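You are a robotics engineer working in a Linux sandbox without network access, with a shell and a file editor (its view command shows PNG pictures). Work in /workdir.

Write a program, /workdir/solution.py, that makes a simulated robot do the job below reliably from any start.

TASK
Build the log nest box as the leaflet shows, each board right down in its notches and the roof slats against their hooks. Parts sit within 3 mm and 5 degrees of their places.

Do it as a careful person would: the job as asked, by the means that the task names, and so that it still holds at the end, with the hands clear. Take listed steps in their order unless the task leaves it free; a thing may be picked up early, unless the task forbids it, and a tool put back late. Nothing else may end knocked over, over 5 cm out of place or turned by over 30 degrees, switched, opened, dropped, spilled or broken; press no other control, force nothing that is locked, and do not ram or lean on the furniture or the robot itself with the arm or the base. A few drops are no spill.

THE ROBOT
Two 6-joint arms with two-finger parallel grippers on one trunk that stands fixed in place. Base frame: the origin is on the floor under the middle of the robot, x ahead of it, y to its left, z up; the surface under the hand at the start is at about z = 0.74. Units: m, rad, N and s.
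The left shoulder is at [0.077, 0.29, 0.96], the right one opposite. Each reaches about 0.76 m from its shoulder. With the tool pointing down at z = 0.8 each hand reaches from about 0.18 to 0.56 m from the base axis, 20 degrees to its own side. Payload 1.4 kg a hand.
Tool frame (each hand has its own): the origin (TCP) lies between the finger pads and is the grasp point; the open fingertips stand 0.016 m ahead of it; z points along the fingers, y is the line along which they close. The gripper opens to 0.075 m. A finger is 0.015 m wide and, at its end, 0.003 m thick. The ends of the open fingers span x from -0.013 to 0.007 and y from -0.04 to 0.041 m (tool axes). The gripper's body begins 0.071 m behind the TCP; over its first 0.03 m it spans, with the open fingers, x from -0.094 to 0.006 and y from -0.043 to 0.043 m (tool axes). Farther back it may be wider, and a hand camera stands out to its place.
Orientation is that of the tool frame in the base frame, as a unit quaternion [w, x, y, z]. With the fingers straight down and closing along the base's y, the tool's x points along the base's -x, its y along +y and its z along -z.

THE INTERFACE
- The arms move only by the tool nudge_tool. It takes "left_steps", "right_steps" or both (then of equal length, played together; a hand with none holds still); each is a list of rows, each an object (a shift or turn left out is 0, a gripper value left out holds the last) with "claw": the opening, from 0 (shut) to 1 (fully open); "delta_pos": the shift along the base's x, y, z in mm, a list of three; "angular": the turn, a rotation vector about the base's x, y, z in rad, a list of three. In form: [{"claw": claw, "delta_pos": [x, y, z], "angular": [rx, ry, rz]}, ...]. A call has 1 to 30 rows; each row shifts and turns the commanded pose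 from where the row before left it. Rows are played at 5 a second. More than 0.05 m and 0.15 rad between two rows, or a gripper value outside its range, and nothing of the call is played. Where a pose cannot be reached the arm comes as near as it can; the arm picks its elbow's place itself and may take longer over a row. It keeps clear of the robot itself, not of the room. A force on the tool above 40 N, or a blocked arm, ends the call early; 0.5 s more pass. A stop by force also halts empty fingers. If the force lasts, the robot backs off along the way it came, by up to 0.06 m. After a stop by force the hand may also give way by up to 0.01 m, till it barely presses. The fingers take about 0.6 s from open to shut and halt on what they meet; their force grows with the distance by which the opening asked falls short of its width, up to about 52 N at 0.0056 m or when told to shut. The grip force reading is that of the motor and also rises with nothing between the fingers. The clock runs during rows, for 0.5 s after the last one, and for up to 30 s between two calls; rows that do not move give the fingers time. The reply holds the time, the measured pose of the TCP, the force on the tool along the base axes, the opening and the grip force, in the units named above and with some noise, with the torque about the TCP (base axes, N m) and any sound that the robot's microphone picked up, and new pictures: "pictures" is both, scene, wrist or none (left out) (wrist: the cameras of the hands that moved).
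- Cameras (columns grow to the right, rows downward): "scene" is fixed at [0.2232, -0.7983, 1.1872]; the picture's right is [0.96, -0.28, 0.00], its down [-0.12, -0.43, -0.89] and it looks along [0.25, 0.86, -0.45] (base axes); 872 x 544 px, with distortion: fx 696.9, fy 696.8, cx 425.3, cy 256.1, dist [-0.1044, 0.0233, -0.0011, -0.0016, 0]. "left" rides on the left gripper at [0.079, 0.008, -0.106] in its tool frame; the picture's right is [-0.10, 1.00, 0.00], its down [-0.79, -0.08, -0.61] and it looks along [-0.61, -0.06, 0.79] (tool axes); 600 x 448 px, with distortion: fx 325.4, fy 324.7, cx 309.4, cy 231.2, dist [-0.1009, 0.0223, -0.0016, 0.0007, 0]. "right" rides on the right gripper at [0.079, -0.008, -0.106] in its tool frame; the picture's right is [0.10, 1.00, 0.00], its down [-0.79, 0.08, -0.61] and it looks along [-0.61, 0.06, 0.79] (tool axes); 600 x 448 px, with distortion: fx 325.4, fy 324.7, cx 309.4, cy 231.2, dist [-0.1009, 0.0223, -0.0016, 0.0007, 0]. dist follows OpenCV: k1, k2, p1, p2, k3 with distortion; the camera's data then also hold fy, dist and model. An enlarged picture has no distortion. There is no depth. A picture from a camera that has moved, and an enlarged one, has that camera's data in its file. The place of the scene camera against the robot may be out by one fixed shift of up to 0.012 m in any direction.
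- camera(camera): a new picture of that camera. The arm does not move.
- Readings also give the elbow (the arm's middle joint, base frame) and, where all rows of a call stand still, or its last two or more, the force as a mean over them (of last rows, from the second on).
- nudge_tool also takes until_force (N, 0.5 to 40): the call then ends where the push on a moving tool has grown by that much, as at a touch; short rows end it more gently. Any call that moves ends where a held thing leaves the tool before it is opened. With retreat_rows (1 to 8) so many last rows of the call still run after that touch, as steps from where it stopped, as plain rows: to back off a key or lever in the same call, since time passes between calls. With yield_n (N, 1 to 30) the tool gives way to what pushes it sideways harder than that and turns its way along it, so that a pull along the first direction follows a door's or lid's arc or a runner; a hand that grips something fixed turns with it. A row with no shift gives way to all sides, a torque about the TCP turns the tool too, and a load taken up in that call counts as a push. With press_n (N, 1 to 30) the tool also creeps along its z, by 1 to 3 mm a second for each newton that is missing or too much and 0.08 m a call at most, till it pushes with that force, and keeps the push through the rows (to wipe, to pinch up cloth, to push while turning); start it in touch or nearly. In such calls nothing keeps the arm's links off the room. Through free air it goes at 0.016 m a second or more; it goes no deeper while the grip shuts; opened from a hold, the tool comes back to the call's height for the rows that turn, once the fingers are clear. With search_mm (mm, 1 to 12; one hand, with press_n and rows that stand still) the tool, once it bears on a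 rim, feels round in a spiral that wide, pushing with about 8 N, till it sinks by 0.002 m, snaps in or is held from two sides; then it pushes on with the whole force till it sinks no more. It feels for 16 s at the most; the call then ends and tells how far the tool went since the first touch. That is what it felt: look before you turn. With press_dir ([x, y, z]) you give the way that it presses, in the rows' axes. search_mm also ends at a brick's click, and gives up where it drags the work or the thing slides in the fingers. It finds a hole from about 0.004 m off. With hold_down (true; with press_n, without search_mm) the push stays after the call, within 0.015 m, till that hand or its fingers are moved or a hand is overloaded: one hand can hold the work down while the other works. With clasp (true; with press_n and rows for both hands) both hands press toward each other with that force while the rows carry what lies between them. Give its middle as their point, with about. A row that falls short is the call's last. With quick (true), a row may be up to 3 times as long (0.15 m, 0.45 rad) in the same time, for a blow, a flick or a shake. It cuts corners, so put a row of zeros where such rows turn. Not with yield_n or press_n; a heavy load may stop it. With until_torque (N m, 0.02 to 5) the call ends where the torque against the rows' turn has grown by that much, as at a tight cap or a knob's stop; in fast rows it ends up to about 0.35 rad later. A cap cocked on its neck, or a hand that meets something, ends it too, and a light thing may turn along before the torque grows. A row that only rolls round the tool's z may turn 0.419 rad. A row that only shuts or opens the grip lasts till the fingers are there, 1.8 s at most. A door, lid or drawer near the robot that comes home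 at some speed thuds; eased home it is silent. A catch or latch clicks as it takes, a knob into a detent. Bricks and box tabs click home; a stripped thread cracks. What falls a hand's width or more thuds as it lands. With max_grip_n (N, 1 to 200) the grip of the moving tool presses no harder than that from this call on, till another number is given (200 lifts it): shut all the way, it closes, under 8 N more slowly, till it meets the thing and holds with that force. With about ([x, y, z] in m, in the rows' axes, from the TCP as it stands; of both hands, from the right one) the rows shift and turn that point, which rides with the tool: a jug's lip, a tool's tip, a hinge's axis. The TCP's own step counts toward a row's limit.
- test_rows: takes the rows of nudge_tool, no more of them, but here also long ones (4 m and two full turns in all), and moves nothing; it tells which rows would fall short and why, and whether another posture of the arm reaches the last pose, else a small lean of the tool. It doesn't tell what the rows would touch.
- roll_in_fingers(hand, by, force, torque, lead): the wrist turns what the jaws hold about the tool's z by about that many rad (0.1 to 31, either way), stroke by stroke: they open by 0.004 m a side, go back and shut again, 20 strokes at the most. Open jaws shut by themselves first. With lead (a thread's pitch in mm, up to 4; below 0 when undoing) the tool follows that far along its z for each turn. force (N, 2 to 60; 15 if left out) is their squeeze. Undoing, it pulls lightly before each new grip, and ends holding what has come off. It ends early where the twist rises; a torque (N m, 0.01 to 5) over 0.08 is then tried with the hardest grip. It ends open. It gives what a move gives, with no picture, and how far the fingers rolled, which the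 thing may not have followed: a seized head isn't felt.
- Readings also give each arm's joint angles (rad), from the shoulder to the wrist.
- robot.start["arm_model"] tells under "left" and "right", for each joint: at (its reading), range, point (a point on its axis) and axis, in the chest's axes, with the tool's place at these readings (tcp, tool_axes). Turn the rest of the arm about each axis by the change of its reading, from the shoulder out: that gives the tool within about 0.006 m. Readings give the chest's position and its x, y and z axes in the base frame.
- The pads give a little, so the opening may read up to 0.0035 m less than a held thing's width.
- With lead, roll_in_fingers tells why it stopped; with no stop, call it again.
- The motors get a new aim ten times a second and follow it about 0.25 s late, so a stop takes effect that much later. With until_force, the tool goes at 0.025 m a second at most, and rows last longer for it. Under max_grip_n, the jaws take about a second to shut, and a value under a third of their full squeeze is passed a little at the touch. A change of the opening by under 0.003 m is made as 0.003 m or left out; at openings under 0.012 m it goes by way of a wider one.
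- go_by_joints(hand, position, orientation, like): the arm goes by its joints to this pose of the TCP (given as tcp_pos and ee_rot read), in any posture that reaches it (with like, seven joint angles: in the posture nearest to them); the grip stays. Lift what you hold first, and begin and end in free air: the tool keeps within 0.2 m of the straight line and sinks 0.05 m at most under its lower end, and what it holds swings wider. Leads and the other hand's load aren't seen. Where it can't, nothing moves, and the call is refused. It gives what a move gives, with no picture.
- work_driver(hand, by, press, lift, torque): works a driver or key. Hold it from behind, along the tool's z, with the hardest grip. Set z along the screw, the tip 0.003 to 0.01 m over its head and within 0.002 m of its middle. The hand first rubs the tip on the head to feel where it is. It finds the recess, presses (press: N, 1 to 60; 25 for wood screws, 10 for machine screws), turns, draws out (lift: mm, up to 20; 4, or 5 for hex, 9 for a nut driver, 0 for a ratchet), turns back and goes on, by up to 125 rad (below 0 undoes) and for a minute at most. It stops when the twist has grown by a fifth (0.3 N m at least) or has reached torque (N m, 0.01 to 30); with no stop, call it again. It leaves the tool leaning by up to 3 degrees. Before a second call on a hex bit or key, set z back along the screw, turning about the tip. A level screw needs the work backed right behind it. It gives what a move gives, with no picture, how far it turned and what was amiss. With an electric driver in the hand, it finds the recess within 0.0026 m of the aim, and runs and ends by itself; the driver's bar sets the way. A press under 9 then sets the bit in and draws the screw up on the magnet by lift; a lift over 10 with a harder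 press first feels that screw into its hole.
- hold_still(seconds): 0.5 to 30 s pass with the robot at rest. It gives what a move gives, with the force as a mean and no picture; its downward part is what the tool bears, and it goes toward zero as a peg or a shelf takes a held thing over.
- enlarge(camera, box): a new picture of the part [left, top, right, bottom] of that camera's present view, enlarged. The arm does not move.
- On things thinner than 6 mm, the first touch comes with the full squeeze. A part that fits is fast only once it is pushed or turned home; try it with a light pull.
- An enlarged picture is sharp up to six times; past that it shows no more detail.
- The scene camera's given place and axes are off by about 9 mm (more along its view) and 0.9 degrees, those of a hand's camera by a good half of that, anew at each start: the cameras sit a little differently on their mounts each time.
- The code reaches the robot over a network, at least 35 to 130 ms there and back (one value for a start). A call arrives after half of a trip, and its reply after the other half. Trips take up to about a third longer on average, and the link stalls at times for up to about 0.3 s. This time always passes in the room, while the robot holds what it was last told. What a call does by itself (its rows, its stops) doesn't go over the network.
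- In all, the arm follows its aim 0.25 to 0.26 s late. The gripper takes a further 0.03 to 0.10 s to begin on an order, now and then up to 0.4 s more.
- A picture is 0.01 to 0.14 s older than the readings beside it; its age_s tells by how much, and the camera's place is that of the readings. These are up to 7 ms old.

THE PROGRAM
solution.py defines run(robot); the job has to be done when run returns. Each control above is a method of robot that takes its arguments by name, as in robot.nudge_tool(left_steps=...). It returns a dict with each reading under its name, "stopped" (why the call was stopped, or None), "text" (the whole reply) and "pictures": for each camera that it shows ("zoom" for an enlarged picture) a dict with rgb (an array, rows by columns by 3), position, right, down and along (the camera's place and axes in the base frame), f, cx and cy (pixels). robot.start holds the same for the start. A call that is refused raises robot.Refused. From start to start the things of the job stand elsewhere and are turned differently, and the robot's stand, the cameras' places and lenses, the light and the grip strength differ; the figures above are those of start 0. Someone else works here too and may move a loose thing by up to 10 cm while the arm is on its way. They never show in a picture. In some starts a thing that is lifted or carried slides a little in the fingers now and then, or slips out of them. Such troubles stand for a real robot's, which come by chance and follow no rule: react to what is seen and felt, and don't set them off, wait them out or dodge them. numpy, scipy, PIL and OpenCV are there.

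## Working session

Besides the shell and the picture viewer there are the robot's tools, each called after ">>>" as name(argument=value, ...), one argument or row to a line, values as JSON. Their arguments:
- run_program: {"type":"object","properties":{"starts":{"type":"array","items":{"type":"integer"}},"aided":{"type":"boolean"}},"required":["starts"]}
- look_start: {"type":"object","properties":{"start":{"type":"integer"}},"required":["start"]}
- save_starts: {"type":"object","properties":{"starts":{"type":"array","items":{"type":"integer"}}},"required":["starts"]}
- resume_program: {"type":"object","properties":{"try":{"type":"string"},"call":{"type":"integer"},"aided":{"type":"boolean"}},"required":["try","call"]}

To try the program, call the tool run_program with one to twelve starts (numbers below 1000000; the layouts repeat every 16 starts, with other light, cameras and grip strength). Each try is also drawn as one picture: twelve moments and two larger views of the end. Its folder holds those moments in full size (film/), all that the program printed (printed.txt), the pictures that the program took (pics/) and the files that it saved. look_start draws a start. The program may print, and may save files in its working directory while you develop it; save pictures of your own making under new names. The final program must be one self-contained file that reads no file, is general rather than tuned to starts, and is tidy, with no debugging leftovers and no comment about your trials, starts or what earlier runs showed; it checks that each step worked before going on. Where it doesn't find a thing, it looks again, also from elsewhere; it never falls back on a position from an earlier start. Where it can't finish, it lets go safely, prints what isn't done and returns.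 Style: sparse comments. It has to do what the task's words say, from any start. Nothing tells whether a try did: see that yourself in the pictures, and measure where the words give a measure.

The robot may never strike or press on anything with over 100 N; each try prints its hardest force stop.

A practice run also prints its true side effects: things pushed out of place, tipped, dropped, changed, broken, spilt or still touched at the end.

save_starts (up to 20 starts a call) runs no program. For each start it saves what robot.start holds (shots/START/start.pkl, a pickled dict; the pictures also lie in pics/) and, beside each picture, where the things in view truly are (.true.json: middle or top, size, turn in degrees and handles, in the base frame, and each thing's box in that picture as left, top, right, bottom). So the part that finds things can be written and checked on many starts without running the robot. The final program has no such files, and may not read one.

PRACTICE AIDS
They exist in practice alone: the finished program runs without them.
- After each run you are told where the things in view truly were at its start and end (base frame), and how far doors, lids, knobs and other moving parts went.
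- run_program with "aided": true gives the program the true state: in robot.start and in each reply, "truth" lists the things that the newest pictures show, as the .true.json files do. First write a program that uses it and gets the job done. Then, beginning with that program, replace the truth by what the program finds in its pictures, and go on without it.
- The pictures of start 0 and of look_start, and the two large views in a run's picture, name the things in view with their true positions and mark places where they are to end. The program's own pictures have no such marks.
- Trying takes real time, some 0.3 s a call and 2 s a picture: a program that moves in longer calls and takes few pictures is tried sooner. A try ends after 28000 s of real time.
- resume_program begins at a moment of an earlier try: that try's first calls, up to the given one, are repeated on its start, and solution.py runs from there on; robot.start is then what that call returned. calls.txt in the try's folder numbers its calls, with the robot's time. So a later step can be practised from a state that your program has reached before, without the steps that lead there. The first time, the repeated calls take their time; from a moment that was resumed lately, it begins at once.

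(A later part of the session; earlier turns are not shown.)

```bash
cd /workdir && cat src/a_kin.py src/b_shapes.py src/c_vision.py
```

```text
import collections
import contextlib
import functools
import itertools
import math

import cv2
import numpy as np
from scipy.linalg import block_diag
from scipy.optimize import linear_sum_assignment
from scipy.sparse.csgraph import shortest_path
from scipy.spatial import ConvexHull
from scipy.spatial.transform import Rotation

MM = 1e-3
DEG = math.pi / 180
X, Y, Z = np.eye(3)
MAT = 0.75
RANDOM = np.random.default_rng(0)


# ---------------------------------------------------------------- rigid motions

def pose(p=(0, 0, 0), R=np.eye(3)):
    T = np.zeros(np.shape(p)[:-1] + (4, 4))
    T[..., :3, :3], T[..., :3, 3], T[..., 3, 3] = R, p, 1
    return T


def shift(x=0.0, y=0.0, z=0.0):
    return pose((x, y, z))


def turn(vector):
    return pose(R=cv2.Rodrigues(np.asarray(vector, float))[0])


def inv(T):
    return pose(-T[:3, :3].T @ T[:3, 3], T[:3, :3].T)


def apply(T, points):
    return np.asarray(points) @ T[:3, :3].T + T[:3, 3]


def rotvec(R):
    return Rotation.from_matrix(R[:3, :3]).as_rotvec()


def nudged(T, d):
    """T shifted by d[:3] and turned about its own origin by d[3:], both in base axes."""
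    return pose(T[:3, 3] + d[:3], turn(d[3:])[:3, :3] @ T[:3, :3])


def difference(A, B):
    """The d for which nudged(B, d) is A."""
    return np.r_[A[:3, 3] - B[:3, 3], rotvec(A[:3, :3] @ B[:3, :3].T)]


def between(A, B, count):
    d = difference(B, A)
    return [nudged(A, d * k / count) for k in range(1, count + 1)]


def norm(v):
    return float(np.linalg.norm(v))


def wrap(angle):
    return (angle + math.pi) % (2 * math.pi) - math.pi


def heading(T):
    return math.atan2(T[1, 0], T[0, 0])


def level(x, y, z, yaw):
    return shift(x, y, z) @ turn(Z * yaw)


def sites_on_mat(xs, ys, degrees):
    x, y, yaw = np.reshape(np.meshgrid(xs, ys, degrees, indexing="ij"), (3, -1))
    return pose(np.c_[x, y, np.full(len(x), MAT)], Rotation.from_rotvec(np.outer(yaw * DEG, Z)).as_matrix())


def scatter(mm, degrees):
    """The covariance of a pose known to so many millimetres and degrees (one number or three each)."""
    return np.diag(np.r_[np.full(3, MM) * mm, np.full(3, DEG) * degrees] ** 2)


def carry(lever):
    """Turns a small motion of a body at one point into its motion at another."""
    C = np.eye(6)
    C[:3, 3:] = np.cross(lever, np.eye(3))
    return C


def spun(T):
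    return np.kron(np.eye(2), T[:3, :3])


DOWN = pose(R=np.diag([-1.0, 1.0, -1.0]))


# ---------------------------------------------------------------- arm kinematics

class Chain:
    """Forward and inverse kinematics of one arm, from the model that the robot reports."""
    JOINTS = [0, 1, 3, 4, 5, 6]

    def __init__(self, model, chest):
        at, point, axis, limits = (np.array(model[k], float)[self.JOINTS] for k in ("at", "point", "axis", "range"))
        axis /= np.linalg.norm(axis, axis=1, keepdims=True)
        self.low, self.high = limits.T
        self.point, self.axis = np.zeros((6, 3)), np.zeros((6, 3))
        T = pose(chest)
        for j in range(6):
            self.point[j], self.axis[j] = apply(T, point[j]), np.round(T[:3, :3] @ axis[j])
            T = T @ pose(point[j]) @ turn(-at[j] * axis[j]) @ pose(-point[j])
        self.twists = np.array([pose(np.cross(p, a), np.cross(np.eye(3), a)) for p, a in zip(self.point, self.axis)])
        self.twists[:, 3, 3] = 0
        self.tool = T @ pose(model["tcp"], np.array(model["tool_axes"]).T)
        self.tool[:3, :3] = np.round(self.tool[:3, :3])
        self.wrist = np.array([self.point[5, 0], *self.point[4, 1:]])
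        self.wrist_in_tool = apply(inv(self.tool), self.wrist)
        self.links = [(b - a)[[0, 2]] for a, b in zip(self.point[1:4], [*self.point[2:4], self.wrist])]

    def stages(self, q):
        q = np.asarray(q)[..., None, None]
        steps = np.eye(4) + np.sin(q) * self.twists + (1 - np.cos(q)) * (self.twists @ self.twists)
        return np.array(list(itertools.accumulate(np.moveaxis(steps, -3, 0), np.matmul)))

    def forward(self, q):
        """The tool's pose for any array of joint angles."""
        return self.stages(q)[-1] @ self.tool

    def frames(self, q):
        """The tool's pose, and a point and the axis of every joint."""
        stages = self.stages(q)
        points, axes = np.einsum("jab,kjb->kja", stages[:, :3, :3], [self.point, self.axis])
        return stages[-1] @ self.tool, points + stages[:, :3, 3], axes

    def solve(self, T):
        """Elbow-up joint angles for any array of tool poses, and the reach (m) that each leaves to spare."""
        R = T[..., :3, :3]
        w = T[..., :3, 3] + R @ self.wrist_in_tool - self.point[0]
        swing = np.arctan2(w[..., 1], w[..., 0])
        out = np.cos(swing)[..., None] * R[..., 0, :] + np.sin(swing)[..., None] * R[..., 1, :]
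        side = np.cos(swing)[..., None] * R[..., 1, :] - np.sin(swing)[..., None] * R[..., 0, :]
        sign = self.tool[1, 2]
        q5 = np.arccos(np.clip(side[..., 2] * sign, -1, 1))
        pitch = np.arctan2(out[..., 2], R[..., 2, 2]) % (2 * math.pi)
        q6 = np.arctan2(side[..., 0], side[..., 1]) * self.axis[5, 1] * sign
        (a, b, c), tilt = [norm(v) for v in self.links], [math.atan2(*v) for v in self.links]
        r = np.hypot(w[..., 0], w[..., 1]) - (self.point[1, 0] - self.point[0, 0]) - c * np.sin(pitch + tilt[2])
        h = w[..., 2] - (self.point[1, 2] - self.point[0, 2]) - c * np.cos(pitch + tilt[2])
        bend = np.arccos(np.clip((r * r + h * h - a * a - b * b) / (2 * a * b), -1, 1))
        q2 = np.arctan2(r, h) - np.arctan2(b * np.sin(bend), a + b * np.cos(bend)) - tilt[0]
        q3 = bend + tilt[0] - tilt[1]
        q = np.stack([swing * self.axis[0, 2], q2, q3, pitch - q2 - q3, q5, q6], -1)
        return q, a + b - np.hypot(r, h)

    def inverse(self, T):
        return self.solve(T)[0]

    def forearm(self, T):
        """Points along the forearm, from the elbow to the wrist, for an array of tool poses."""
        q = self.inverse(T)
        points = [self.point[1] - self.point[0]]
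        for (out, up), angle in zip(self.links, np.cumsum(q[..., 1:4], -1).T):
            c, s = np.cos(angle), np.sin(angle)
            points.append(points[-1] + np.stack([out * c + up * s, 0 * c, up * c - out * s], -1))
        points = np.concatenate([np.linspace(points[1], points[2], 6), points[3][None]])
        swing = q[..., 0] * self.axis[0, 2]
        return self.point[0] + np.stack([points[..., 0] * np.cos(swing), points[..., 0] * np.sin(swing), points[..., 2]], -1)


# ---------------------------------------------------------------- shapes of the parts and the hand (mm)

SHADE = np.array([[1 / 3, 1, 0], [1 / 3, -1, 1], [1 / 3, 0, -1]])


class Shape:
    """A union of convex pieces, the edges that a camera can see on it, and the ways in which it can lie.

    Its shades are ranges of log brightness, red over green and green over blue, all against the mat's.
    """

    def __init__(self, name, shades, pieces, edges=(), rests=(), count=1):
        self.name, self.count, self.shades = name, count, np.array(shades).T
        self.tone = np.r_[self.shades[1, 0] - 0.3, self.shades.mean(0)[1:]] @ np.linalg.inv(SHADE)
        self.edges = np.array(edges, float).reshape(-1, 2, 3) * MM
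        hulls = [np.unique(np.round(ConvexHull(np.array(p, float) * MM).equations, 7), axis=0) for p in pieces]
        most = max(len(h) for h in hulls)
        self.planes = np.array([np.vstack([h] + [h[:1]] * (most - len(h))) for h in hulls])
        self.pieces = [np.array(p, float) * MM for p in pieces]
        self.corners = np.unique(np.vstack(self.pieces), axis=0)
        self.low, self.high = self.corners.min(0), self.corners.max(0)
        self.twins = np.array([np.eye(4), turn(Z * math.pi)])
        rolls = [turn(X * a * DEG) for a in rests]
        self.rests = [shift(z=-apply(R, self.corners)[:, 2].min()) @ R for R in rolls]

    def skin(self):
        """Points all over the shape, about 12 mm apart."""
        lines = [np.linspace(a, b, int(norm(b - a) / 0.004) + 2)
                 for piece in self.pieces for a, b in itertools.combinations(piece, 2)]
        points = np.vstack([self.corners] + lines)
        first = np.unique(np.floor(points / 0.012), axis=0, return_index=True)[1]
        return points[np.union1d(first, np.arange(len(self.corners)))]

    def core(self):
        return np.vstack([p.mean(0) + k * (p - p.mean(0)) for p in self.pieces for k in (0.2, 0.45, 0.7)])

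    def like(self, tone):
        shade = tone @ SHADE
        return np.all((shade > self.shades[0]) & (shade < self.shades[1]), -1)

    def distance(self, points):
        """A lower bound of each point's distance from the shape; negative inside."""
        return (self.planes[..., :3] @ points.T + self.planes[..., 3:]).max(1).min(0)


def extrude(profile, axis, a, b):
    return [np.insert(np.array(p, float), axis, w) for w in (a, b) for p in profile]


def outline(profile, axis, a, b):
    v, n = extrude(profile, axis, a, b), len(profile)
    return [(v[k + i], v[k + (i + 1) % n]) for k in (0, n) for i in range(n)] + [(v[i], v[n + i]) for i in range(n)]


def rect(u0, u1, v0, v1):
    return [(u0, v0), (u1, v0), (u1, v1), (u0, v1)]


def mirrored(half):
    return half + [(-u, v) for u, v in reversed(half)]


def notch(z, inward, depth=10):
    """The profile of one notch in an edge at height z, from the middle of the board outward."""
    return [(44, z), (45.5, z + 1.5 * inward), (45.5, z + depth * inward),
            (58.5, z + depth * inward), (58.5, z + 1.5 * inward), (60, z)]


def log_pieces(z0, z1, web0, web1, y):
    spans = [(-45.5, 45.5, z0, z1), (58.5, 72, z0, z1), (-72, -58.5, z0, z1), (-72, 72, web0, web1)]
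    return [extrude(rect(*s), 1, y - 6, y + 6) for s in spans]


def make_board():
    h = 19.8
    profile = mirrored(notch(-h, 1) + [(72, -h), (72, h)] + notch(h, -1)[::-1])
    pieces = log_pieces(-h, h, 10 - h, h - 10, 0)
    board = Shape("wall board", ((-0.8, 0.9), (0.125, 0.48), (0.06, 0.24)), pieces, outline(profile, 1, -6, 6), (0, 90), 10)
    board.twins = np.vstack([board.twins, board.twins @ turn(X * math.pi)])
    return board


def make_floor():
    plate, sill = rect(-81.7, 81.7, -81.7, 81.7), mirrored([(72, 15), (72, 35)] + notch(35, -1)[::-1])
    pieces, edges = [extrude(plate, 2, 0, 15)], outline(plate, 2, 0, 15)
    for y in (-52, 52):
        pieces += log_pieces(15, 35, 15, 25, y)
        edges += outline(sill, 1, y - 6, y + 6)
    return Shape("floor", ((-0.6, 0.7), (0.23, 0.41), (0.13, 0.27)), pieces, edges, (0,))


def make_gable():
    hook = [(72, 8), (74.2, 8), (80.5, 20.5), (76.6, 23.4), (72, 17)]
    profile = mirrored(notch(0, 1) + [(72, 0)] + hook + [(6.5, 62.8), (6.5, 52.8)])
    halves = [[(6.5, 10), (72, 10), (72, 17), (6.5, 62.8)], hook, rect(58.5, 72, 0, 10)]
    flats = halves + [[(-u, v) for u, v in p] for p in halves] + [rect(-45.5, 45.5, 0, 10), rect(-6.5, 6.5, 10, 52.8)]
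    pieces, shades = [extrude(p, 1, -6, 6) for p in flats], ((-0.3, 1.1), (0.03, 0.26), (-0.16, 0.09))
    return Shape("gable", shades, pieces, outline(profile, 1, -6, 6), (0, 90), 2)


def make_slat():
    plate, batten = rect(-76, 76, -19, 19), rect(-43.5, 43.5, -11, 11)
    pieces = [extrude(plate, 2, 0, 9.4), extrude(batten, 2, -4, 0)]
    return Shape("roof slat", ((-0.8, 0.6), (-0.33, -0.015), (0.035, 0.27)), pieces, outline(plate, 2, 0, 9.4), (0, 180), 4)


def make_ridge():
    cap, keel = [(-21, 24.6), (21, 24.6), (21, 33.2), (0, 40.6), (-21, 33.2)], mirrored(notch(0, 1, 8) + [(72, 0), (72, 24.6)])
    pieces = [extrude(cap, 0, -78, 78)] + log_pieces(0, 24.6, 8, 24.6, 0)
    edges = outline(cap, 0, -78, 78) + outline(keel, 1, -6, 6)
    return Shape("ridge", ((-1.0, 0.35), (0.2, 0.39), (0.01, 0.125)), pieces, edges, (0, 58.6, 160.6))


@functools.lru_cache(None)
def make_hand(gap):
    """The gripper in its tool frame, open by gap. A finger's sections are (z, back, inner face, outer face)."""
    sections = [(16, -3.8, 0, 2.6), (9, -11.1, 0, 3.9), (-11, -28.6, 0.7, 7.4), (-48, -62.1, 3.2, 22.8), (-62, -72, 3.5, 25)]
    pieces, edges = [], []
    for side in (-1, 1):
        rings = [[(x, side * (gap / 2 + y), z) for x, y in rect(back, 6.7, inner, outer)]
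                 for z, back, inner, outer in sections]
        pieces += [a + b for a, b in zip(rings, rings[1:])]
        edges += [(a[k], b[k]) for a, b in zip(rings, rings[1:4]) for k in range(3)] + [rings[0][1:3]]
    wide = max(gap / 2 + 25, 45)
    pieces += [extrude(rect(-94, 6.7, -wide, wide), 2, -100, -62), extrude(rect(-85, 0, -40, 40), 2, -210, -100),
               extrude(rect(52, 108, -30, 30), 2, -145, -92)]
    return Shape("hand", ((-0.9, -0.1), (0.08, 0.16), (-0.12, -0.04)), pieces, edges)


def make_solid(name, *boxes):
    return Shape(name, make_hand(75).shades.T, [extrude(rect(*box[:4]), 2, *box[4:]) for box in boxes])


LIMB = make_solid("limb", (-38, 38, -38, 38, -38, 38))
TRUNK = make_solid("trunk", (-200, 160, -480, 480, 600, 868), (0, 118, 240, 360, 868, 1000), (0, 118, -360, -240, 868, 1000))
BOARD, FLOOR, GABLE, SLAT, RIDGE = KIT = make_board(), make_floor(), make_gable(), make_slat(), make_ridge()


class Body:
    """A shape at a pose, perhaps riding on a parent."""

    def __init__(self, shape, T, parent=None):
        self.shape, self.T, self.parent = shape, T, parent
        self.trust, self.doubts, self.fitted, self.buried = 0.0, 0, False, False
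        self.local = inv(parent.T) @ T if parent else T

    def levers(self):
        return spun(self.parent.T) if self.parent else np.eye(6)

    def correct(self, d):
        self.local = nudged(self.local, d)

    def refresh(self):
        self.T = self.parent.T @ self.local if self.parent else self.local


def clearance(shape, poses, bodies):
    """For each pose of a shape, how far it stays from the bodies (0.03 m at most)."""
    poses = np.asarray(poses)
    room = np.full(len(poses), 0.03)
    reach = np.linalg.norm(shape.corners, axis=1).max() + 0.03
    for body in bodies:
        box, local = body.shape, inv(body.T) @ poses
        close = np.flatnonzero(np.maximum(box.low - local[:, :3, 3], local[:, :3, 3] - box.high).max(1) < reach)
        points = shape.skin @ local[close, :3, :3].transpose(0, 2, 1) + local[close, None, :3, 3]
        near = np.nonzero(np.all((points > box.low - 0.03) & (points < box.high + 0.03), 2))
        np.minimum.at(room, close[near[0]], box.distance(points[near]))
    return room


def overlap(a, b):
    """Whether two bodies take up the same room."""
    if norm(a.T[:3, 3] - b.T[:3, 3]) > 0.2:
        return False
    inside = [np.mean(q.shape.distance(apply(inv(q.T) @ p.T, p.shape.core)) < 0) for p, q in ((a, b), (b, a))]
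    return max(inside) > 0.08


# ---------------------------------------------------------------- pictures and edge fitting

def camera_pose(picture):
    u, _, v = np.linalg.svd(np.array([picture["right"], picture["down"], picture["along"]]).T)
    return pose(picture["position"], u @ v)
< truncated lines 363-391 >
....camera.T[:3, 3]

    @property
    def riders(self):
        return [Body(self.hand, self.camera.T @ inv(self.camera.local))] if self.hand else []

    def project(self, points):
        c = (points - self.eye) @ self.camera.T[:3, :3]
        return c[..., :2] / np.maximum(c[..., 2:], 1e-3) * self.f + self.centre, c[..., 2]

    def rays(self, pixels):
        c = np.concatenate([(pixels - self.centre) / self.f, np.ones(pixels.shape[:-1] + (1,))], -1)
        return c @ self.camera.T[:3, :3].T

    def ground(self, rays, height=MAT):
        return self.eye + rays * (height - self.eye[2]) / np.minimum(rays[..., 2:], -1e-3)

    def inside(self, pixels, margin=2):
        return np.all((pixels >= margin) & (pixels <= self.size - 1 - margin), -1)

    def frames(self, shape, T):
        return self.inside(self.project(apply(T, shape.corners))[0], -4).all()

    def lookup(self, pixels):
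        p = pixels.astype(np.float32)
        return cv2.remap(self.tone, p[..., 0], p[..., 1], cv2.INTER_LINEAR, borderMode=cv2.BORDER_REPLICATE)

    def patches(self):
        """For each kind of part, a half-size map of where its shades are near."""
        return {s: cv2.dilate(s.like(self.tone[::2, ::2]).astype(np.uint8), np.ones((3, 3))) for s in KIT}

    def halved(self, points):
        at = (self.project(points)[0].clip(-9, 9999) * 0.5 + 0.25).astype(np.int32).clip(0, self.size // 2 - 1)
        return at[..., 1], at[..., 0]

    def edge_maps(self):
        """Half-size maps of edges in brightness and in hue, one for each of twelve directions."""
        small = cv2.resize(self.tone, None, fx=0.5, fy=0.5, interpolation=cv2.INTER_AREA)
        small, maps = cv2.GaussianBlur(small, (0, 0), 0.5), []
        for plane in (small.mean(2), 2 * (small[..., 0] - small[..., 1])):
            gx, gy = (cv2.Sobel(plane, cv2.CV_32F, *d, scale=0.125) for d in ((1, 0), (0, 1)))
            size = np.hypot(gx, gy) + 1e-6
            for a in np.arange(12) * 30 * DEG:
                facing = np.clip((gx * math.cos(a) + gy * math.sin(a)) / size, 0, 1) ** 6
                maps.append(cv2.GaussianBlur(facing * size / (size + 0.06), (0, 0), 0.8))
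        maps = np.array(maps)
        maps[:, [0, -1]] = maps[:, :, [0, -1]] = 0
        return maps

    def segments(self):
        """Straight edges in the picture, longest first."""
        planes = self.tone.mean(2) * 95 + 150, (self.tone[..., 0] - self.tone[..., 1]) * 200 + 100
        found = [cv2.createLineSegmentDetector().detect(p.clip(0, 255).astype(np.uint8))[0] for p in planes]
        ends = np.vstack([np.zeros((0, 1, 4))] + [f for f in found if f is not None]).reshape(-1, 2, 2)
        length = np.linalg.norm(ends[:, 1] - ends[:, 0], axis=1)
        order = np.argsort(-length)
        return ends[order[length[order] > 22]]


def cast(origin, rays, bodies):
    """For each ray: the depth of the first hit, the body's index (or -1) and the face's normal."""
    depth, index, normal = np.full(len(rays), np.inf), np.full(len(rays), -1), np.tile(Z, (len(rays), 1))
    for k, body in enumerate(bodies):
        shape, R = body.shape, body.T[:3, :3]
        o, d = (origin - body.T[:3, 3]) @ R, rays @ R + 1e-12
        a, b = (shape.low - o) / d, (shape.high - o) / d
        near, far = np.minimum(a, b).max(1), np.maximum(a, b).min(1)
        some = np.flatnonzero((near < far) & (far > 0) & (near < depth))
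        if not len(some):
            continue
        slope = (d[some] @ shape.planes[..., :3].reshape(-1, 3).T).reshape(len(some), *shape.planes.shape[:2]) + 1e-15
        t = -(shape.planes[..., :3] @ o + shape.planes[..., 3]) / slope
        entry = np.where(slope < 0, t, -np.inf)
        first = entry.max(2)
        first[(first > np.where(slope > 0, t, np.inf).min(2)) | (first < 0)] = np.inf
        piece, rows = first.argmin(1), np.arange(len(some))
        hit = first[rows, piece] < depth[some]
        face = entry[rows, piece].argmax(1)
        depth[some[hit]], index[some[hit]] = first[rows, piece][hit], k
        normal[some[hit]] = shape.planes[piece[hit], face[hit], :3] @ R.T
    return depth, index, normal


def expected_tone(index, normal, bodies):
    tones = np.array([b.shape.tone for b in bodies] + [np.zeros(3)])[index]
    return tones + np.log(0.65 + 0.35 * np.clip(normal[:, 2:], -0.5, 1))


class Edges:
    """Points on the edges of some bodies that one view should show, each with the contrast to expect."""

    def __init__(self, view, targets, others=(), spacing=6.0):
        riders = view.riders
        bodies = targets + [b for b in others if b not in targets] + riders
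        self.view, self.targets = view, targets
        owner, local, tangent = [], [], []
        for k, body in enumerate(targets):
            ends = body.shape.edges
            px, depth = view.project(apply(body.T, ends))
            counts = np.minimum(np.linalg.norm(px[:, 1] - px[:, 0], axis=1) / spacing + 0.4, 70).astype(int)
            counts[depth.min(1) < 0.01] = 0
            which = np.repeat(np.arange(len(ends)), counts)
            along = (np.arange(len(which)) - np.repeat(np.cumsum(counts) - counts, counts) + 0.5) / counts[which]
            step = ends[which, 1] - ends[which, 0]
            owner.append(np.full(len(which), k))
            local.append(ends[which, 0] + along[:, None] * step)
            tangent.append(step / np.linalg.norm(step, axis=1, keepdims=True) @ body.T[:3, :3].T)
        self.owner, self.local, tangent = np.concatenate(owner), np.vstack(local), np.vstack(tangent)
        points = self.points()
        px, depth = view.project(points)
        along = view.project(points + tangent * 1e-4)[0] - px
        self.normal = along[:, ::-1] * [1, -1] / (np.linalg.norm(along, axis=1, keepdims=True) + 1e-12)
        keep = view.inside(px, 4)
        keep[keep] = cast(view.eye, view.rays(px[keep]), bodies)[0] > depth[keep] - 0.6 * MM
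        self.keep(keep)
        px, n = px[keep], keep.sum()
        offsets = np.array([-3.0, -0.6, 0.6, 3.0])[:, None, None]
        _, index, facing = cast(view.eye, view.rays(px + offsets * self.normal).reshape(-1, 3), bodies)
        tone, index = expected_tone(index, facing, bodies).reshape(4, n, 3), index.reshape(4, n)
        self.contrast = tone[2] - tone[1]
        self.open = (index[1] < 0) != (index[2] < 0)
        clutter = np.maximum(np.linalg.norm(tone[0] - tone[1], axis=1), np.linalg.norm(tone[3] - tone[2], axis=1))
        size = np.linalg.norm(self.contrast, axis=1)
        racked = points[keep, 2] < MAT + 0.009
        self.weight = np.clip(size / 0.5, 0, 1) * np.where(clutter > 0.15, 0.4, 1.0) * np.where(racked, 0.3, 1.0)
        self.keep((size > 0.1) & np.all(index < len(bodies) - len(riders), 0))

    def keep(self, mask):
        for name in ("owner", "local", "normal", "contrast", "open", "weight"):
            if hasattr(self, name):
                setattr(self, name, getattr(self, name)[mask])

    def points(self):
        T = np.array([b.T for b in self.targets])[self.owner]
        return np.einsum("nij,nj->ni", T[:, :3, :3], self.local) + T[:, :3, 3]

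    def match(self, reach):
        """Finds up to three candidate places for each point along its normal, with their strengths."""
        self.found = self.strength = np.zeros((0, 3))
        if not len(self.owner):
            return
        px = self.view.project(self.points())[0]
        offsets = np.arange(-reach - 1, reach + 1.01, 0.5)
        line = px[:, None] + offsets[None, :, None] * self.normal[:, None]
        side = 1.5 * (self.normal[:, ::-1] * [1, -1])[:, None]
        colour = np.exp(sum(self.view.lookup(line + k * side) for k in (-1, 0, 1)) / 3)
        slope = (colour[:, 4:] - colour[:, :-4]) / colour.mean(1, keepdims=True)
        unit = self.contrast / np.linalg.norm(self.contrast, axis=1, keepdims=True)
        unsigned = np.where(self.open, 0.6, 0.15)[:, None] * np.linalg.norm(slope, axis=2)
        s = np.maximum(np.einsum("nkc,nc->nk", slope, unit), unsigned)
        peak = np.where((s[:, 1:-1] > s[:, :-2]) & (s[:, 1:-1] >= s[:, 2:]), s[:, 1:-1], 0)
        best = np.argsort(-peak, axis=1)[:, :3]
        a, b, c = (np.take_along_axis(s, best + k, 1) for k in range(3))
        fine = np.clip(0.5 * (a - c) / np.minimum(a - 2 * b + c, -1e-9), -0.5, 0.5)
        self.found = np.sum(px * self.normal, 1)[:, None] + offsets[best + 3] + 0.5 * fine
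        strength = np.take_along_axis(peak, best, 1)
        self.strength = np.clip((strength - 0.03) / 0.12, 0, 1) * np.sqrt(strength / (strength[:, :1] + 1e-9))

    def residuals(self, scale):
        """The miss in pixels of the likeliest candidate of each point, and how much to believe it."""
        miss = self.found - np.sum(self.view.project(self.points())[0] * self.normal, 1)[:, None]
        belief = self.strength / (1 + (miss / scale) ** 2) ** 2
        pick = belief.argmax(1)[:, None]
        return np.take_along_axis(miss, pick, 1)[:, 0], np.take_along_axis(belief, pick, 1)[:, 0]

    def gradients(self):
        """The points, and how each one's pixel moves along its normal as it moves in the room."""
        points, R = self.points(), self.view.camera.T[:3, :3]
        c = (points - self.view.eye) @ R
        g = np.c_[self.normal, -np.sum(self.normal * c[:, :2], 1) / c[:, 2]] * self.view.f / c[:, 2:]
        return points, g @ R.T

    def scores(self, points):
        """For each row of trial places (one for every point), how much like these edges the picture is there."""
        parts = np.c_[self.contrast.mean(1), 2 * (self.contrast[:, 0] - self.contrast[:, 1])]
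        channel = np.abs(parts).argmax(1)
        toward = self.normal * np.sign(parts[np.arange(len(parts)), channel])[:, None]
        direction, at = np.round(np.arctan2(toward[:, 1], toward[:, 0]) / (30 * DEG)).astype(int), self.view.halved(points)
        same, opposite = (self.view.edge_maps[(channel * 12 + (direction + k) % 12, *at)] for k in (0, 6))
        return np.maximum(same, 0.6 * self.open * opposite) @ self.weight / (self.weight.sum() + 3)

    def tally(self):
        """For each body: how much edge should show, and how much of it does."""
        self.match(3)
        n = len(self.targets)
        return np.bincount(self.owner, self.weight, n), np.bincount(self.owner, self.residuals(1.5)[1] * self.weight, n)

    def agreement(self):
        """The share of the edges that shows: of all, and of those that fix the first body along its length."""
        self.match(3)
        belief, slope = self.residuals(1.5)[1], self.gradients()[1]
        lengthwise = self.weight * (np.abs(slope @ self.targets[0].T[:3, 0]) > 0.25 * np.linalg.norm(slope, axis=1))
        return belief @ self.weight / (self.weight.sum() + 3), belief @ lengthwise / (lengthwise.sum() + 1)


def solve(view, bodies, others, means, covariance, stages=((8, 3.0), (4, 1.5), (3, 1.0))):
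    """Moves the camera and the bodies to fit the picture, given their joint prior. Returns the new covariance."""
    things, information = [view.camera] + bodies, np.linalg.inv(covariance)
    for reach, scale in stages:
        edges = Edges(view, bodies, others)
        edges.match(reach)
        rows = np.arange(len(edges.owner))
        for step in range(5):
            miss, belief = edges.residuals(scale * max(1.0, 2.0 - 0.5 * step))
            points, slope = edges.gradients()
            origins = np.array([b.T[:3, 3] for b in bodies])[edges.owner]
            J = np.zeros((len(rows), len(things), 6))
            J[:, 0] = -np.c_[slope, np.cross(points - view.eye, slope)]
            J[rows, edges.owner + 1] = np.c_[slope, np.cross(points - origins, slope)]
            J, w = J.reshape(len(rows), 6 * len(things)), belief * edges.weight / (1.5 * scale) ** 2
            H = information + J.T @ (J * w[:, None])
            pull = information @ np.concatenate([difference(T, t.T) for T, t in zip(means, things)])
            for thing, d in zip(things, np.linalg.solve(H, pull + J.T @ (miss * w)).reshape(-1, 6)):
                thing.T = nudged(thing.T, d)
    return np.linalg.inv(H)


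def likeliest_motion(edges, T, covariance, samples=3000):
    """Tries motions of all the edges about T, drawn from a covariance, and returns the best as a transform."""
    edges.keep(np.arange(len(edges.owner)) % (len(edges.owner) // 160 + 1) == 0)
    levers, random = edges.points() - T[:3, 3], np.random.default_rng(0)
    root, best = np.linalg.cholesky(covariance), np.zeros((1, 6))
    for width in (1.3, 0.4, 0.15):
        z = np.vstack([best, best[np.arange(samples) % len(best)] + width * random.standard_normal((samples, 6))])
        d = z @ root.T
        moved = levers @ Rotation.from_rotvec(d[:, 3:]).as_matrix().transpose(0, 2, 1) + d[:, None, :3] + T[:3, 3]
        best = z[np.argsort(0.002 * (z * z).sum(1) - edges.scores(moved))[:10]]
    return nudged(T, root @ best[0]) @ inv(T)


def resting_guesses(view, segment, shape, rest, height):
    """Poses of a resting shape that lay one of its long upper edges on a straight edge in the picture."""
    rays = view.rays(segment)
    n = np.cross(*rays)
    ends = apply(shift(z=height) @ rest, shape.edges)
    long = np.linalg.norm(ends[:, 1] - ends[:, 0], axis=1) > 0.07
    upper = ends[:, :, 2].max(1) > height + 0.011
    seen = set()
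    for a, b in ends[long & upper]:
        u, middle = b - a, (a + b) / 2
        ray = rays.mean(0)
        on = view.eye + ray * (middle[2] - view.eye[2]) / ray[2]
        ratio = -n[2] * u[2] / (norm(n[:2]) * norm(u[:2]) + 1e-12)
        if abs(ratio) > 1 or ray[2] > -0.15:
            continue
        for sign in (1, -1):
            yaw = math.atan2(n[1], n[0]) - math.atan2(u[1], u[0]) + sign * math.acos(ratio)
            T = turn(Z * yaw)
            T = pose(on - apply(T, middle)) @ T @ shift(z=height) @ rest
            key = tuple(np.round(np.r_[T[:3, 3], np.sort(apply(T, shape.corners)[:, 0])[:8]], 4))
            if key not in seen:
                seen.add(key)
                yield T, np.cross(n, Z) / norm(n[:2])


def purity(view, bodies, others):
    """The share of what should show of some bodies that has their shades."""
    corners = view.project(np.vstack([apply(b.T, b.shape.corners) for b in bodies]))[0].clip(0, view.size - 1)
    pixels = np.stack(np.meshgrid(*np.linspace(corners.min(0), corners.max(0), 28).T), -1).reshape(-1, 2)
    rays, tones = view.rays(pixels), view.lookup(pixels[None])[0]
    depth, index, _ = cast(view.eye, rays, bodies + [b for b in others if b not in bodies] + view.riders)
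    low, alike, weight = view.eye[2] + rays[:, 2] * depth.clip(0, 9) < MAT + 0.01, 5e-6, 1e-5
    for k, body in enumerate(bodies):
        shown = (index == k) * np.where(low & (body.shape is not SLAT and body.T[2, 2] > 0.9), 0.01, 1)
        alike, weight = alike + shown @ body.shape.like(tones), weight + shown.sum()
    return alike / weight
```

```bash
cd /workdir && sed -n 1,45p src/c_vision.py; cat src/d_belief.py src/e_arm.py
```

```text
# ---------------------------------------------------------------- pictures and edge fitting

def camera_pose(picture):
    u, _, v = np.linalg.svd(np.array([picture["right"], picture["down"], picture["along"]]).T)
    return pose(picture["position"], u @ v)


class View:
    """An undistorted picture from a camera, with the hand that stands in its way."""

    def __init__(self, picture, camera, hand=None):
        self.rgb, self.camera, self.hand = picture["rgb"], camera, hand
        self.f, self.centre = picture["f"], np.array([picture["cx"], picture["cy"]])
        self.size = np.array(self.rgb.shape[1::-1])
        self.tone = np.log(cv2.GaussianBlur(self.rgb.astype(np.float32), (0, 0), 0.8) + 20)
        self.grid = np.mgrid[3:self.size[0]:6, 3:self.size[1]:6].reshape(2, -1).T.astype(float)

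    def balance(self, mat, weight):
        """Makes the tones relative to the mat's shade. Refines that shade from this picture and returns it."""
        shades, rays = self.lookup(self.grid[None])[0] @ SHADE, self.rays(self.grid)
        hand, spots = cast(self.eye, rays, self.riders)[1] == 0, self.ground(rays)
        if mat is None:
            mat = np.r_[4.7, np.median(shades[hand], 0)[1:] - self.hand.shades.mean(0)[1:]]
        shades, found = shades[~hand & (np.abs(spots[:, :2] - [0.4, 0]) < [0.2, 0.4]).all(1)], mat
        for window in (0.05, 0.035) if weight else (0.07, 0.045, 0.035):
            alike = shades[np.all(np.abs(shades - found) < [0.7, window, window], 1)]
            found = np.median(alike, 0) if len(alike) > 60 else found
        mat = np.r_[found[0], (mat[1:] * weight + found[1:] * (len(alike) + 1)) / (weight + len(alike) + 1)]
        self.tone -= (mat @ np.linalg.inv(SHADE)).astype(np.float32)
        return mat, weight + len(alike)

    @property
    def eye(self):
        return self.camera.T[:3, 3]

    @property
    def riders(self):
        return [Body(self.hand, self.camera.T @ inv(self.camera.local))] if self.hand else []

    def project(self, points):
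        c = (points - self.eye) @ self.camera.T[:3, :3]
        return c[..., :2] / np.maximum(c[..., 2:], 1e-3) * self.f + self.centre, c[..., 2]



# ---------------------------------------------------------------- what is known, and how well

class Belief:
    """A Kalman filter over the arms' errors and the poses of cameras and parts. Parents come before their riders."""

    def __init__(self):
        self.sizes, self.P = {}, np.zeros((0, 0))

    def block(self, thing):
        start = sum(self.sizes[t] for t in itertools.takewhile(lambda t: t is not thing, self.sizes))
        return slice(start, start + self.sizes[thing])

    def add(self, thing, covariance):
        self.sizes[thing], self.P = len(covariance), block_diag(self.P, covariance)
        return thing

    def drop(self, thing):
        block = self.block(thing)
        self.P = np.delete(np.delete(self.P, block, 0), block, 1)
        del self.sizes[thing]

    def blur(self, thing, covariance, keep=1.0):
        block = self.block(thing)
        self.P[block] *= np.reshape(keep, (-1, 1))
        self.P[:, block] *= keep
        self.P[block, block] += covariance

    def refresh(self):
        for thing in self.sizes:
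            thing.refresh()

    def spread(self, thing):
        """How unsure a body's place on its parent is (m)."""
        return math.sqrt(np.diag(self.P)[self.block(thing)][:3].sum())

    def jacobian(self, thing):
        J = np.zeros((6, len(self.P)))
        J[:, self.block(thing)] = thing.levers()
        return J + carry(thing.T[:3, 3] - thing.parent.T[:3, 3]) @ self.jacobian(thing.parent) if thing.parent else J

    def between(self, thing, other):
        """The covariance of one thing's pose as seen from another."""
        J = self.jacobian(thing) - carry(thing.T[:3, 3] - other.T[:3, 3]) @ self.jacobian(other)
        return J @ self.P @ J.T

    def prior(self, things):
        """The things' joint prior, as poses, covariance and the gain that leads back to the state."""
        found = [t.T for t in things]
        self.refresh()
        means, J = [t.T for t in things], np.vstack([self.jacobian(t) for t in things])
        for thing, T in zip(things, found):
            thing.T = T
        S = J @ self.P @ J.T
        return means, S, np.linalg.solve(S, J @ self.P).T

    def absorb(self, things, covariance):
        """Takes in the poses that the things have been fitted to, and their covariance."""
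        means, S, gain = self.prior(things)
        step = gain @ np.concatenate([difference(t.T, T) for t, T in zip(things, means)])
        self.P -= gain @ (S - covariance) @ gain.T
        self.P = (self.P + self.P.T) / 2
        for thing in self.sizes:
            thing.correct(step[self.block(thing)])
        self.refresh()


# ---------------------------------------------------------------- one arm

class Slipped(Exception):
    """A step did not go as planned; the scene has to be looked at again."""


class Arm:
    """Moves one hand to true poses. Its errors: joint offsets, sag per N m, backlash, the base's place, and the rest."""
    OFFSET, SAG, LASH, BASE, REST = slice(0, 6), slice(6, 12), slice(12, 18), slice(18, 24), slice(24, 30)
    USUAL = 1e-3 * np.ravel([[0, 0, 0, 55, 0, 0], [0, 0.8, 1, 12, 4, 0], [-2, 0, 0, 0, -1, 0], [15, 0, -2, 0, -7, 0], [0] * 6])
    SPREAD = 1e-3 * np.ravel([[20, 15, 15, 35, 50, 50], [0, 1, 1.5, 6, 5, 0], [1.5, 0, 0, 0, 1, 1], [7, 7, 6, 6, 6, 0],
                              [1.2, 1.2, 1.2, 5, 5, 5]])
    parent = None

    def __init__(self, robot, side, belief):
        start = robot.start
        self.robot, self.side, self.belief = robot, side, belief
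        self.sign = 1 if side == "left" else -1
        self.chain = Chain(start["arm_model"][side], start["chest position"])
        self.errors, self.lash, self.trim = self.USUAL.copy(), np.zeros(6), np.zeros(6)
        self.held, self.width, self.mat, self.setbacks = None, 0.0, (None, 0), []
        self.read = self.command = self.reading(start)
        self.q, self.gap, self.T = self.chain.inverse(self.read), start[side + "_finger_gap"], self.truly(self.read)
        self.mount = inv(self.read) @ camera_pose(start["pictures"][side])
        self.frame = [0, 0, *start["pictures"][side]["rgb"].shape[1::-1]]
        belief.add(self, np.diag(self.SPREAD ** 2))
        loose = spun(self.mount) @ scatter((3, 3, 7), 0.35) @ spun(self.mount).T
        self.camera = belief.add(Body(None, self.T @ self.mount, self), loose)

    def reading(self, reply):
        return pose(reply[self.side + "_tcp_pos"], Rotation.from_quat(np.roll(reply[self.side + "_ee_rot"], -1)).as_matrix())

    def load(self, q):
        """Roughly the torque that gravity puts on each joint."""
        T, points, axes = self.chain.frames(q)
        places = np.array([points[1:3].mean(0), points[2:4].mean(0), points[4], apply(T, [-0.04, 0, -0.12])])
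        weights = np.outer([13.0, 9.0, 4.5, 10.0], -Z)
        return np.array([np.cross(places[k:] - p, weights[k:]).sum(0) @ a for k, p, a in zip((0, 0, 1, 2, 3, 3), points, axes)])

    def bent(self, q):
        return q + self.errors[self.OFFSET] + self.errors[self.SAG] * self.load(q) + self.errors[self.LASH] * self.lash

    def truly(self, read):
        q = self.chain.inverse(read)
        T = nudged(read, difference(self.chain.forward(self.bent(q)), self.chain.forward(q)))
        return nudged(T, carry(T[:3, 3] - self.chain.point[0]) @ self.errors[self.BASE] + self.errors[self.REST])

    def aim(self, T):
        """What the readings say when the tool is truly at T."""
        read = T
        for _ in range(3):
            read = nudged(read, difference(T, self.truly(read)))
        return read

    def joints_for(self, T):
        """Roughly the joint readings at any array of true poses, and the reach that each leaves to spare."""
        q, reach = self.chain.solve(pose(-self.errors[self.BASE][:3]) @ T)
        return q - self.bent(self.q) + self.q, reach

    def slack(self, T, spare=0.012):
        """How far true poses stay from the joints' ends, from the shoulder, and from a straight elbow."""
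        q, reach = self.joints_for(T)
        out = np.linalg.norm((T @ np.r_[self.chain.wrist_in_tool, 1])[..., :2] - self.chain.point[0, :2], axis=-1)
        return np.min([reach - spare, out - 0.17, 0.2 * np.minimum(q - self.chain.low, self.chain.high - q).min(-1)], 0)

    def reluctance(self, T):
        """A cost for tool poses like those at which something has gone wrong before."""
        gaps = [np.linalg.norm((T - bad)[..., :3, :] * [4, 4, 4, 70], axis=(-2, -1)) for bad in self.setbacks]
        return sum(5 * np.exp(-gap ** 2 / 2) for gap in gaps)

    @property
    def hand(self):
        return Body(make_hand(round(self.gap / MM)), self.T)

    def bodies(self, T):
        """The hand and the forearm with the tool at T."""
        return [Body(self.hand.shape, T)] + [Body(LIMB, pose(p)) for p in self.chain.forearm(T[None])[:, 0]]

    def levers(self):
        T, points, axes = self.chain.frames(self.bent(self.q))
        J = np.c_[np.cross(axes, T[:3, 3] - points), axes].T
        return np.c_[J, J * self.load(self.q), J * self.lash, carry(T[:3, 3] - points[0]), np.eye(6)]

    def correct(self, d):
        self.errors += d

    def refresh(self):
        self.T = self.truly(self.read)

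    def sense(self, read):
        """Takes a new reading; the part of the error that no joint explains fades with the way gone."""
        d, q = difference(read, self.read), self.chain.inverse(read)
        keep = np.ones(30)
        keep[self.REST] = math.exp(-norm(d[:3]) / 0.2 - norm(d[3:]))
        self.errors *= keep
        self.belief.blur(self, np.diag(self.SPREAD ** 2 * (1 - keep ** 2)), keep)
        self.lash = np.clip(self.lash + (q - self.q) / 0.004, -1, 1)
        self.read, self.q = read, q
        self.belief.refresh()

    def view(self):
        picture = self.robot.enlarge(camera=self.side, box=self.frame)["pictures"]["zoom"]
        self.sense(camera_pose(picture) @ inv(self.mount))
        view = View(picture, self.camera, self.hand.shape)
        self.mat = view.balance(*self.mat)
        return view

    def play(self, poses, gap=None, **options):
        """Runs through commanded poses, a row each. Returns why it stopped early, if it did."""
        for first in range(0, len(poses), 30):
            rows, command = [], self.command
            for T in poses[first:first + 30]:
                d, command = difference(T, command), T
                rows.append({"delta_pos": (d[:3] / MM).tolist(), "angular": d[3:].tolist()})
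                if gap is not None:
                    rows[-1]["claw"] = min(gap / 0.075, 1.0)
            reply = self.robot.nudge_tool(**{self.side + "_steps": rows}, **options)
            self.command, self.gap = command, reply[self.side + "_finger_gap"]
            self.sense(self.reading(reply))
            stopped = reply["stopped"] or ("out of reach" if "out of reach" in reply["text"] else None)
            if stopped:
                self.command = self.read
                return stopped
        return None

    def rows(self, joints, step):
        """Commanded poses along straight legs in joint space, easing in and out of the whole way."""
        joints = np.array(joints)
        fine = np.vstack([np.linspace(a, b, 8, endpoint=False) for a, b in zip(joints, joints[1:])] + [joints[-1]])
        poses = self.chain.forward(fine)
        moves = np.array([difference(b, a) for a, b in zip(poses, poses[1:])])
        way = np.cumsum(np.maximum(np.linalg.norm(moves[:, :3], axis=1) / step, np.linalg.norm(moves[:, 3:], axis=1) / 0.13))
        count = int(way[-1] + 1.7)
        sizes = np.minimum(1.0, 0.55 * (1 + np.minimum(np.arange(count), np.arange(count)[::-1])))
        sizes = sizes if sizes.sum() >= way[-1] else np.r_[sizes[:1], 1.0, sizes[1:]]
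        marks = np.cumsum(sizes) / sizes.sum() * way[-1]
        return self.chain.forward(np.transpose([np.interp(marks, np.r_[0, way], column) for column in fine.T]))

    def move(self, *stations, step=0.04, gap=None):
        """Goes through true poses by the joints."""
        self.trim = np.zeros(6)
        joints = [self.chain.inverse(T) for T in [self.command] + [self.aim(T) for T in stations]]
        return self.play(self.rows(np.clip(joints, self.chain.low + 0.01, self.chain.high - 0.01), step), gap)

    def glide(self, *stations, step=0.012, gap=None, **options):
        """Goes through true poses in straight lines."""
        poses = [self.command]
        for T in stations:
            goal = nudged(self.aim(T), self.trim)
            d = difference(goal, poses[-1])
            poses += between(poses[-1], goal, 1 + int(max(norm(d[:3]), 0.25 * norm(d[3:])) / step))
        return self.play(poses[1:], gap, **options)

    def miss(self, T):
        d = difference(T, self.T)
        return norm(d[:3] * [1, 1, 0.4]) + 0.04 * norm(d[3:])

    def allow_for_lag(self, gain, axes=(1, 1, 0, 1, 1, 1)):
        """Lets later glides make up for how far the joints' friction now keeps the tool from its command."""
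        self.trim = np.clip(gain * difference(self.command, self.read) * axes, -0.004, 0.004)

    def grip(self, gap, **options):
        return self.play([self.command], gap, **options)
```

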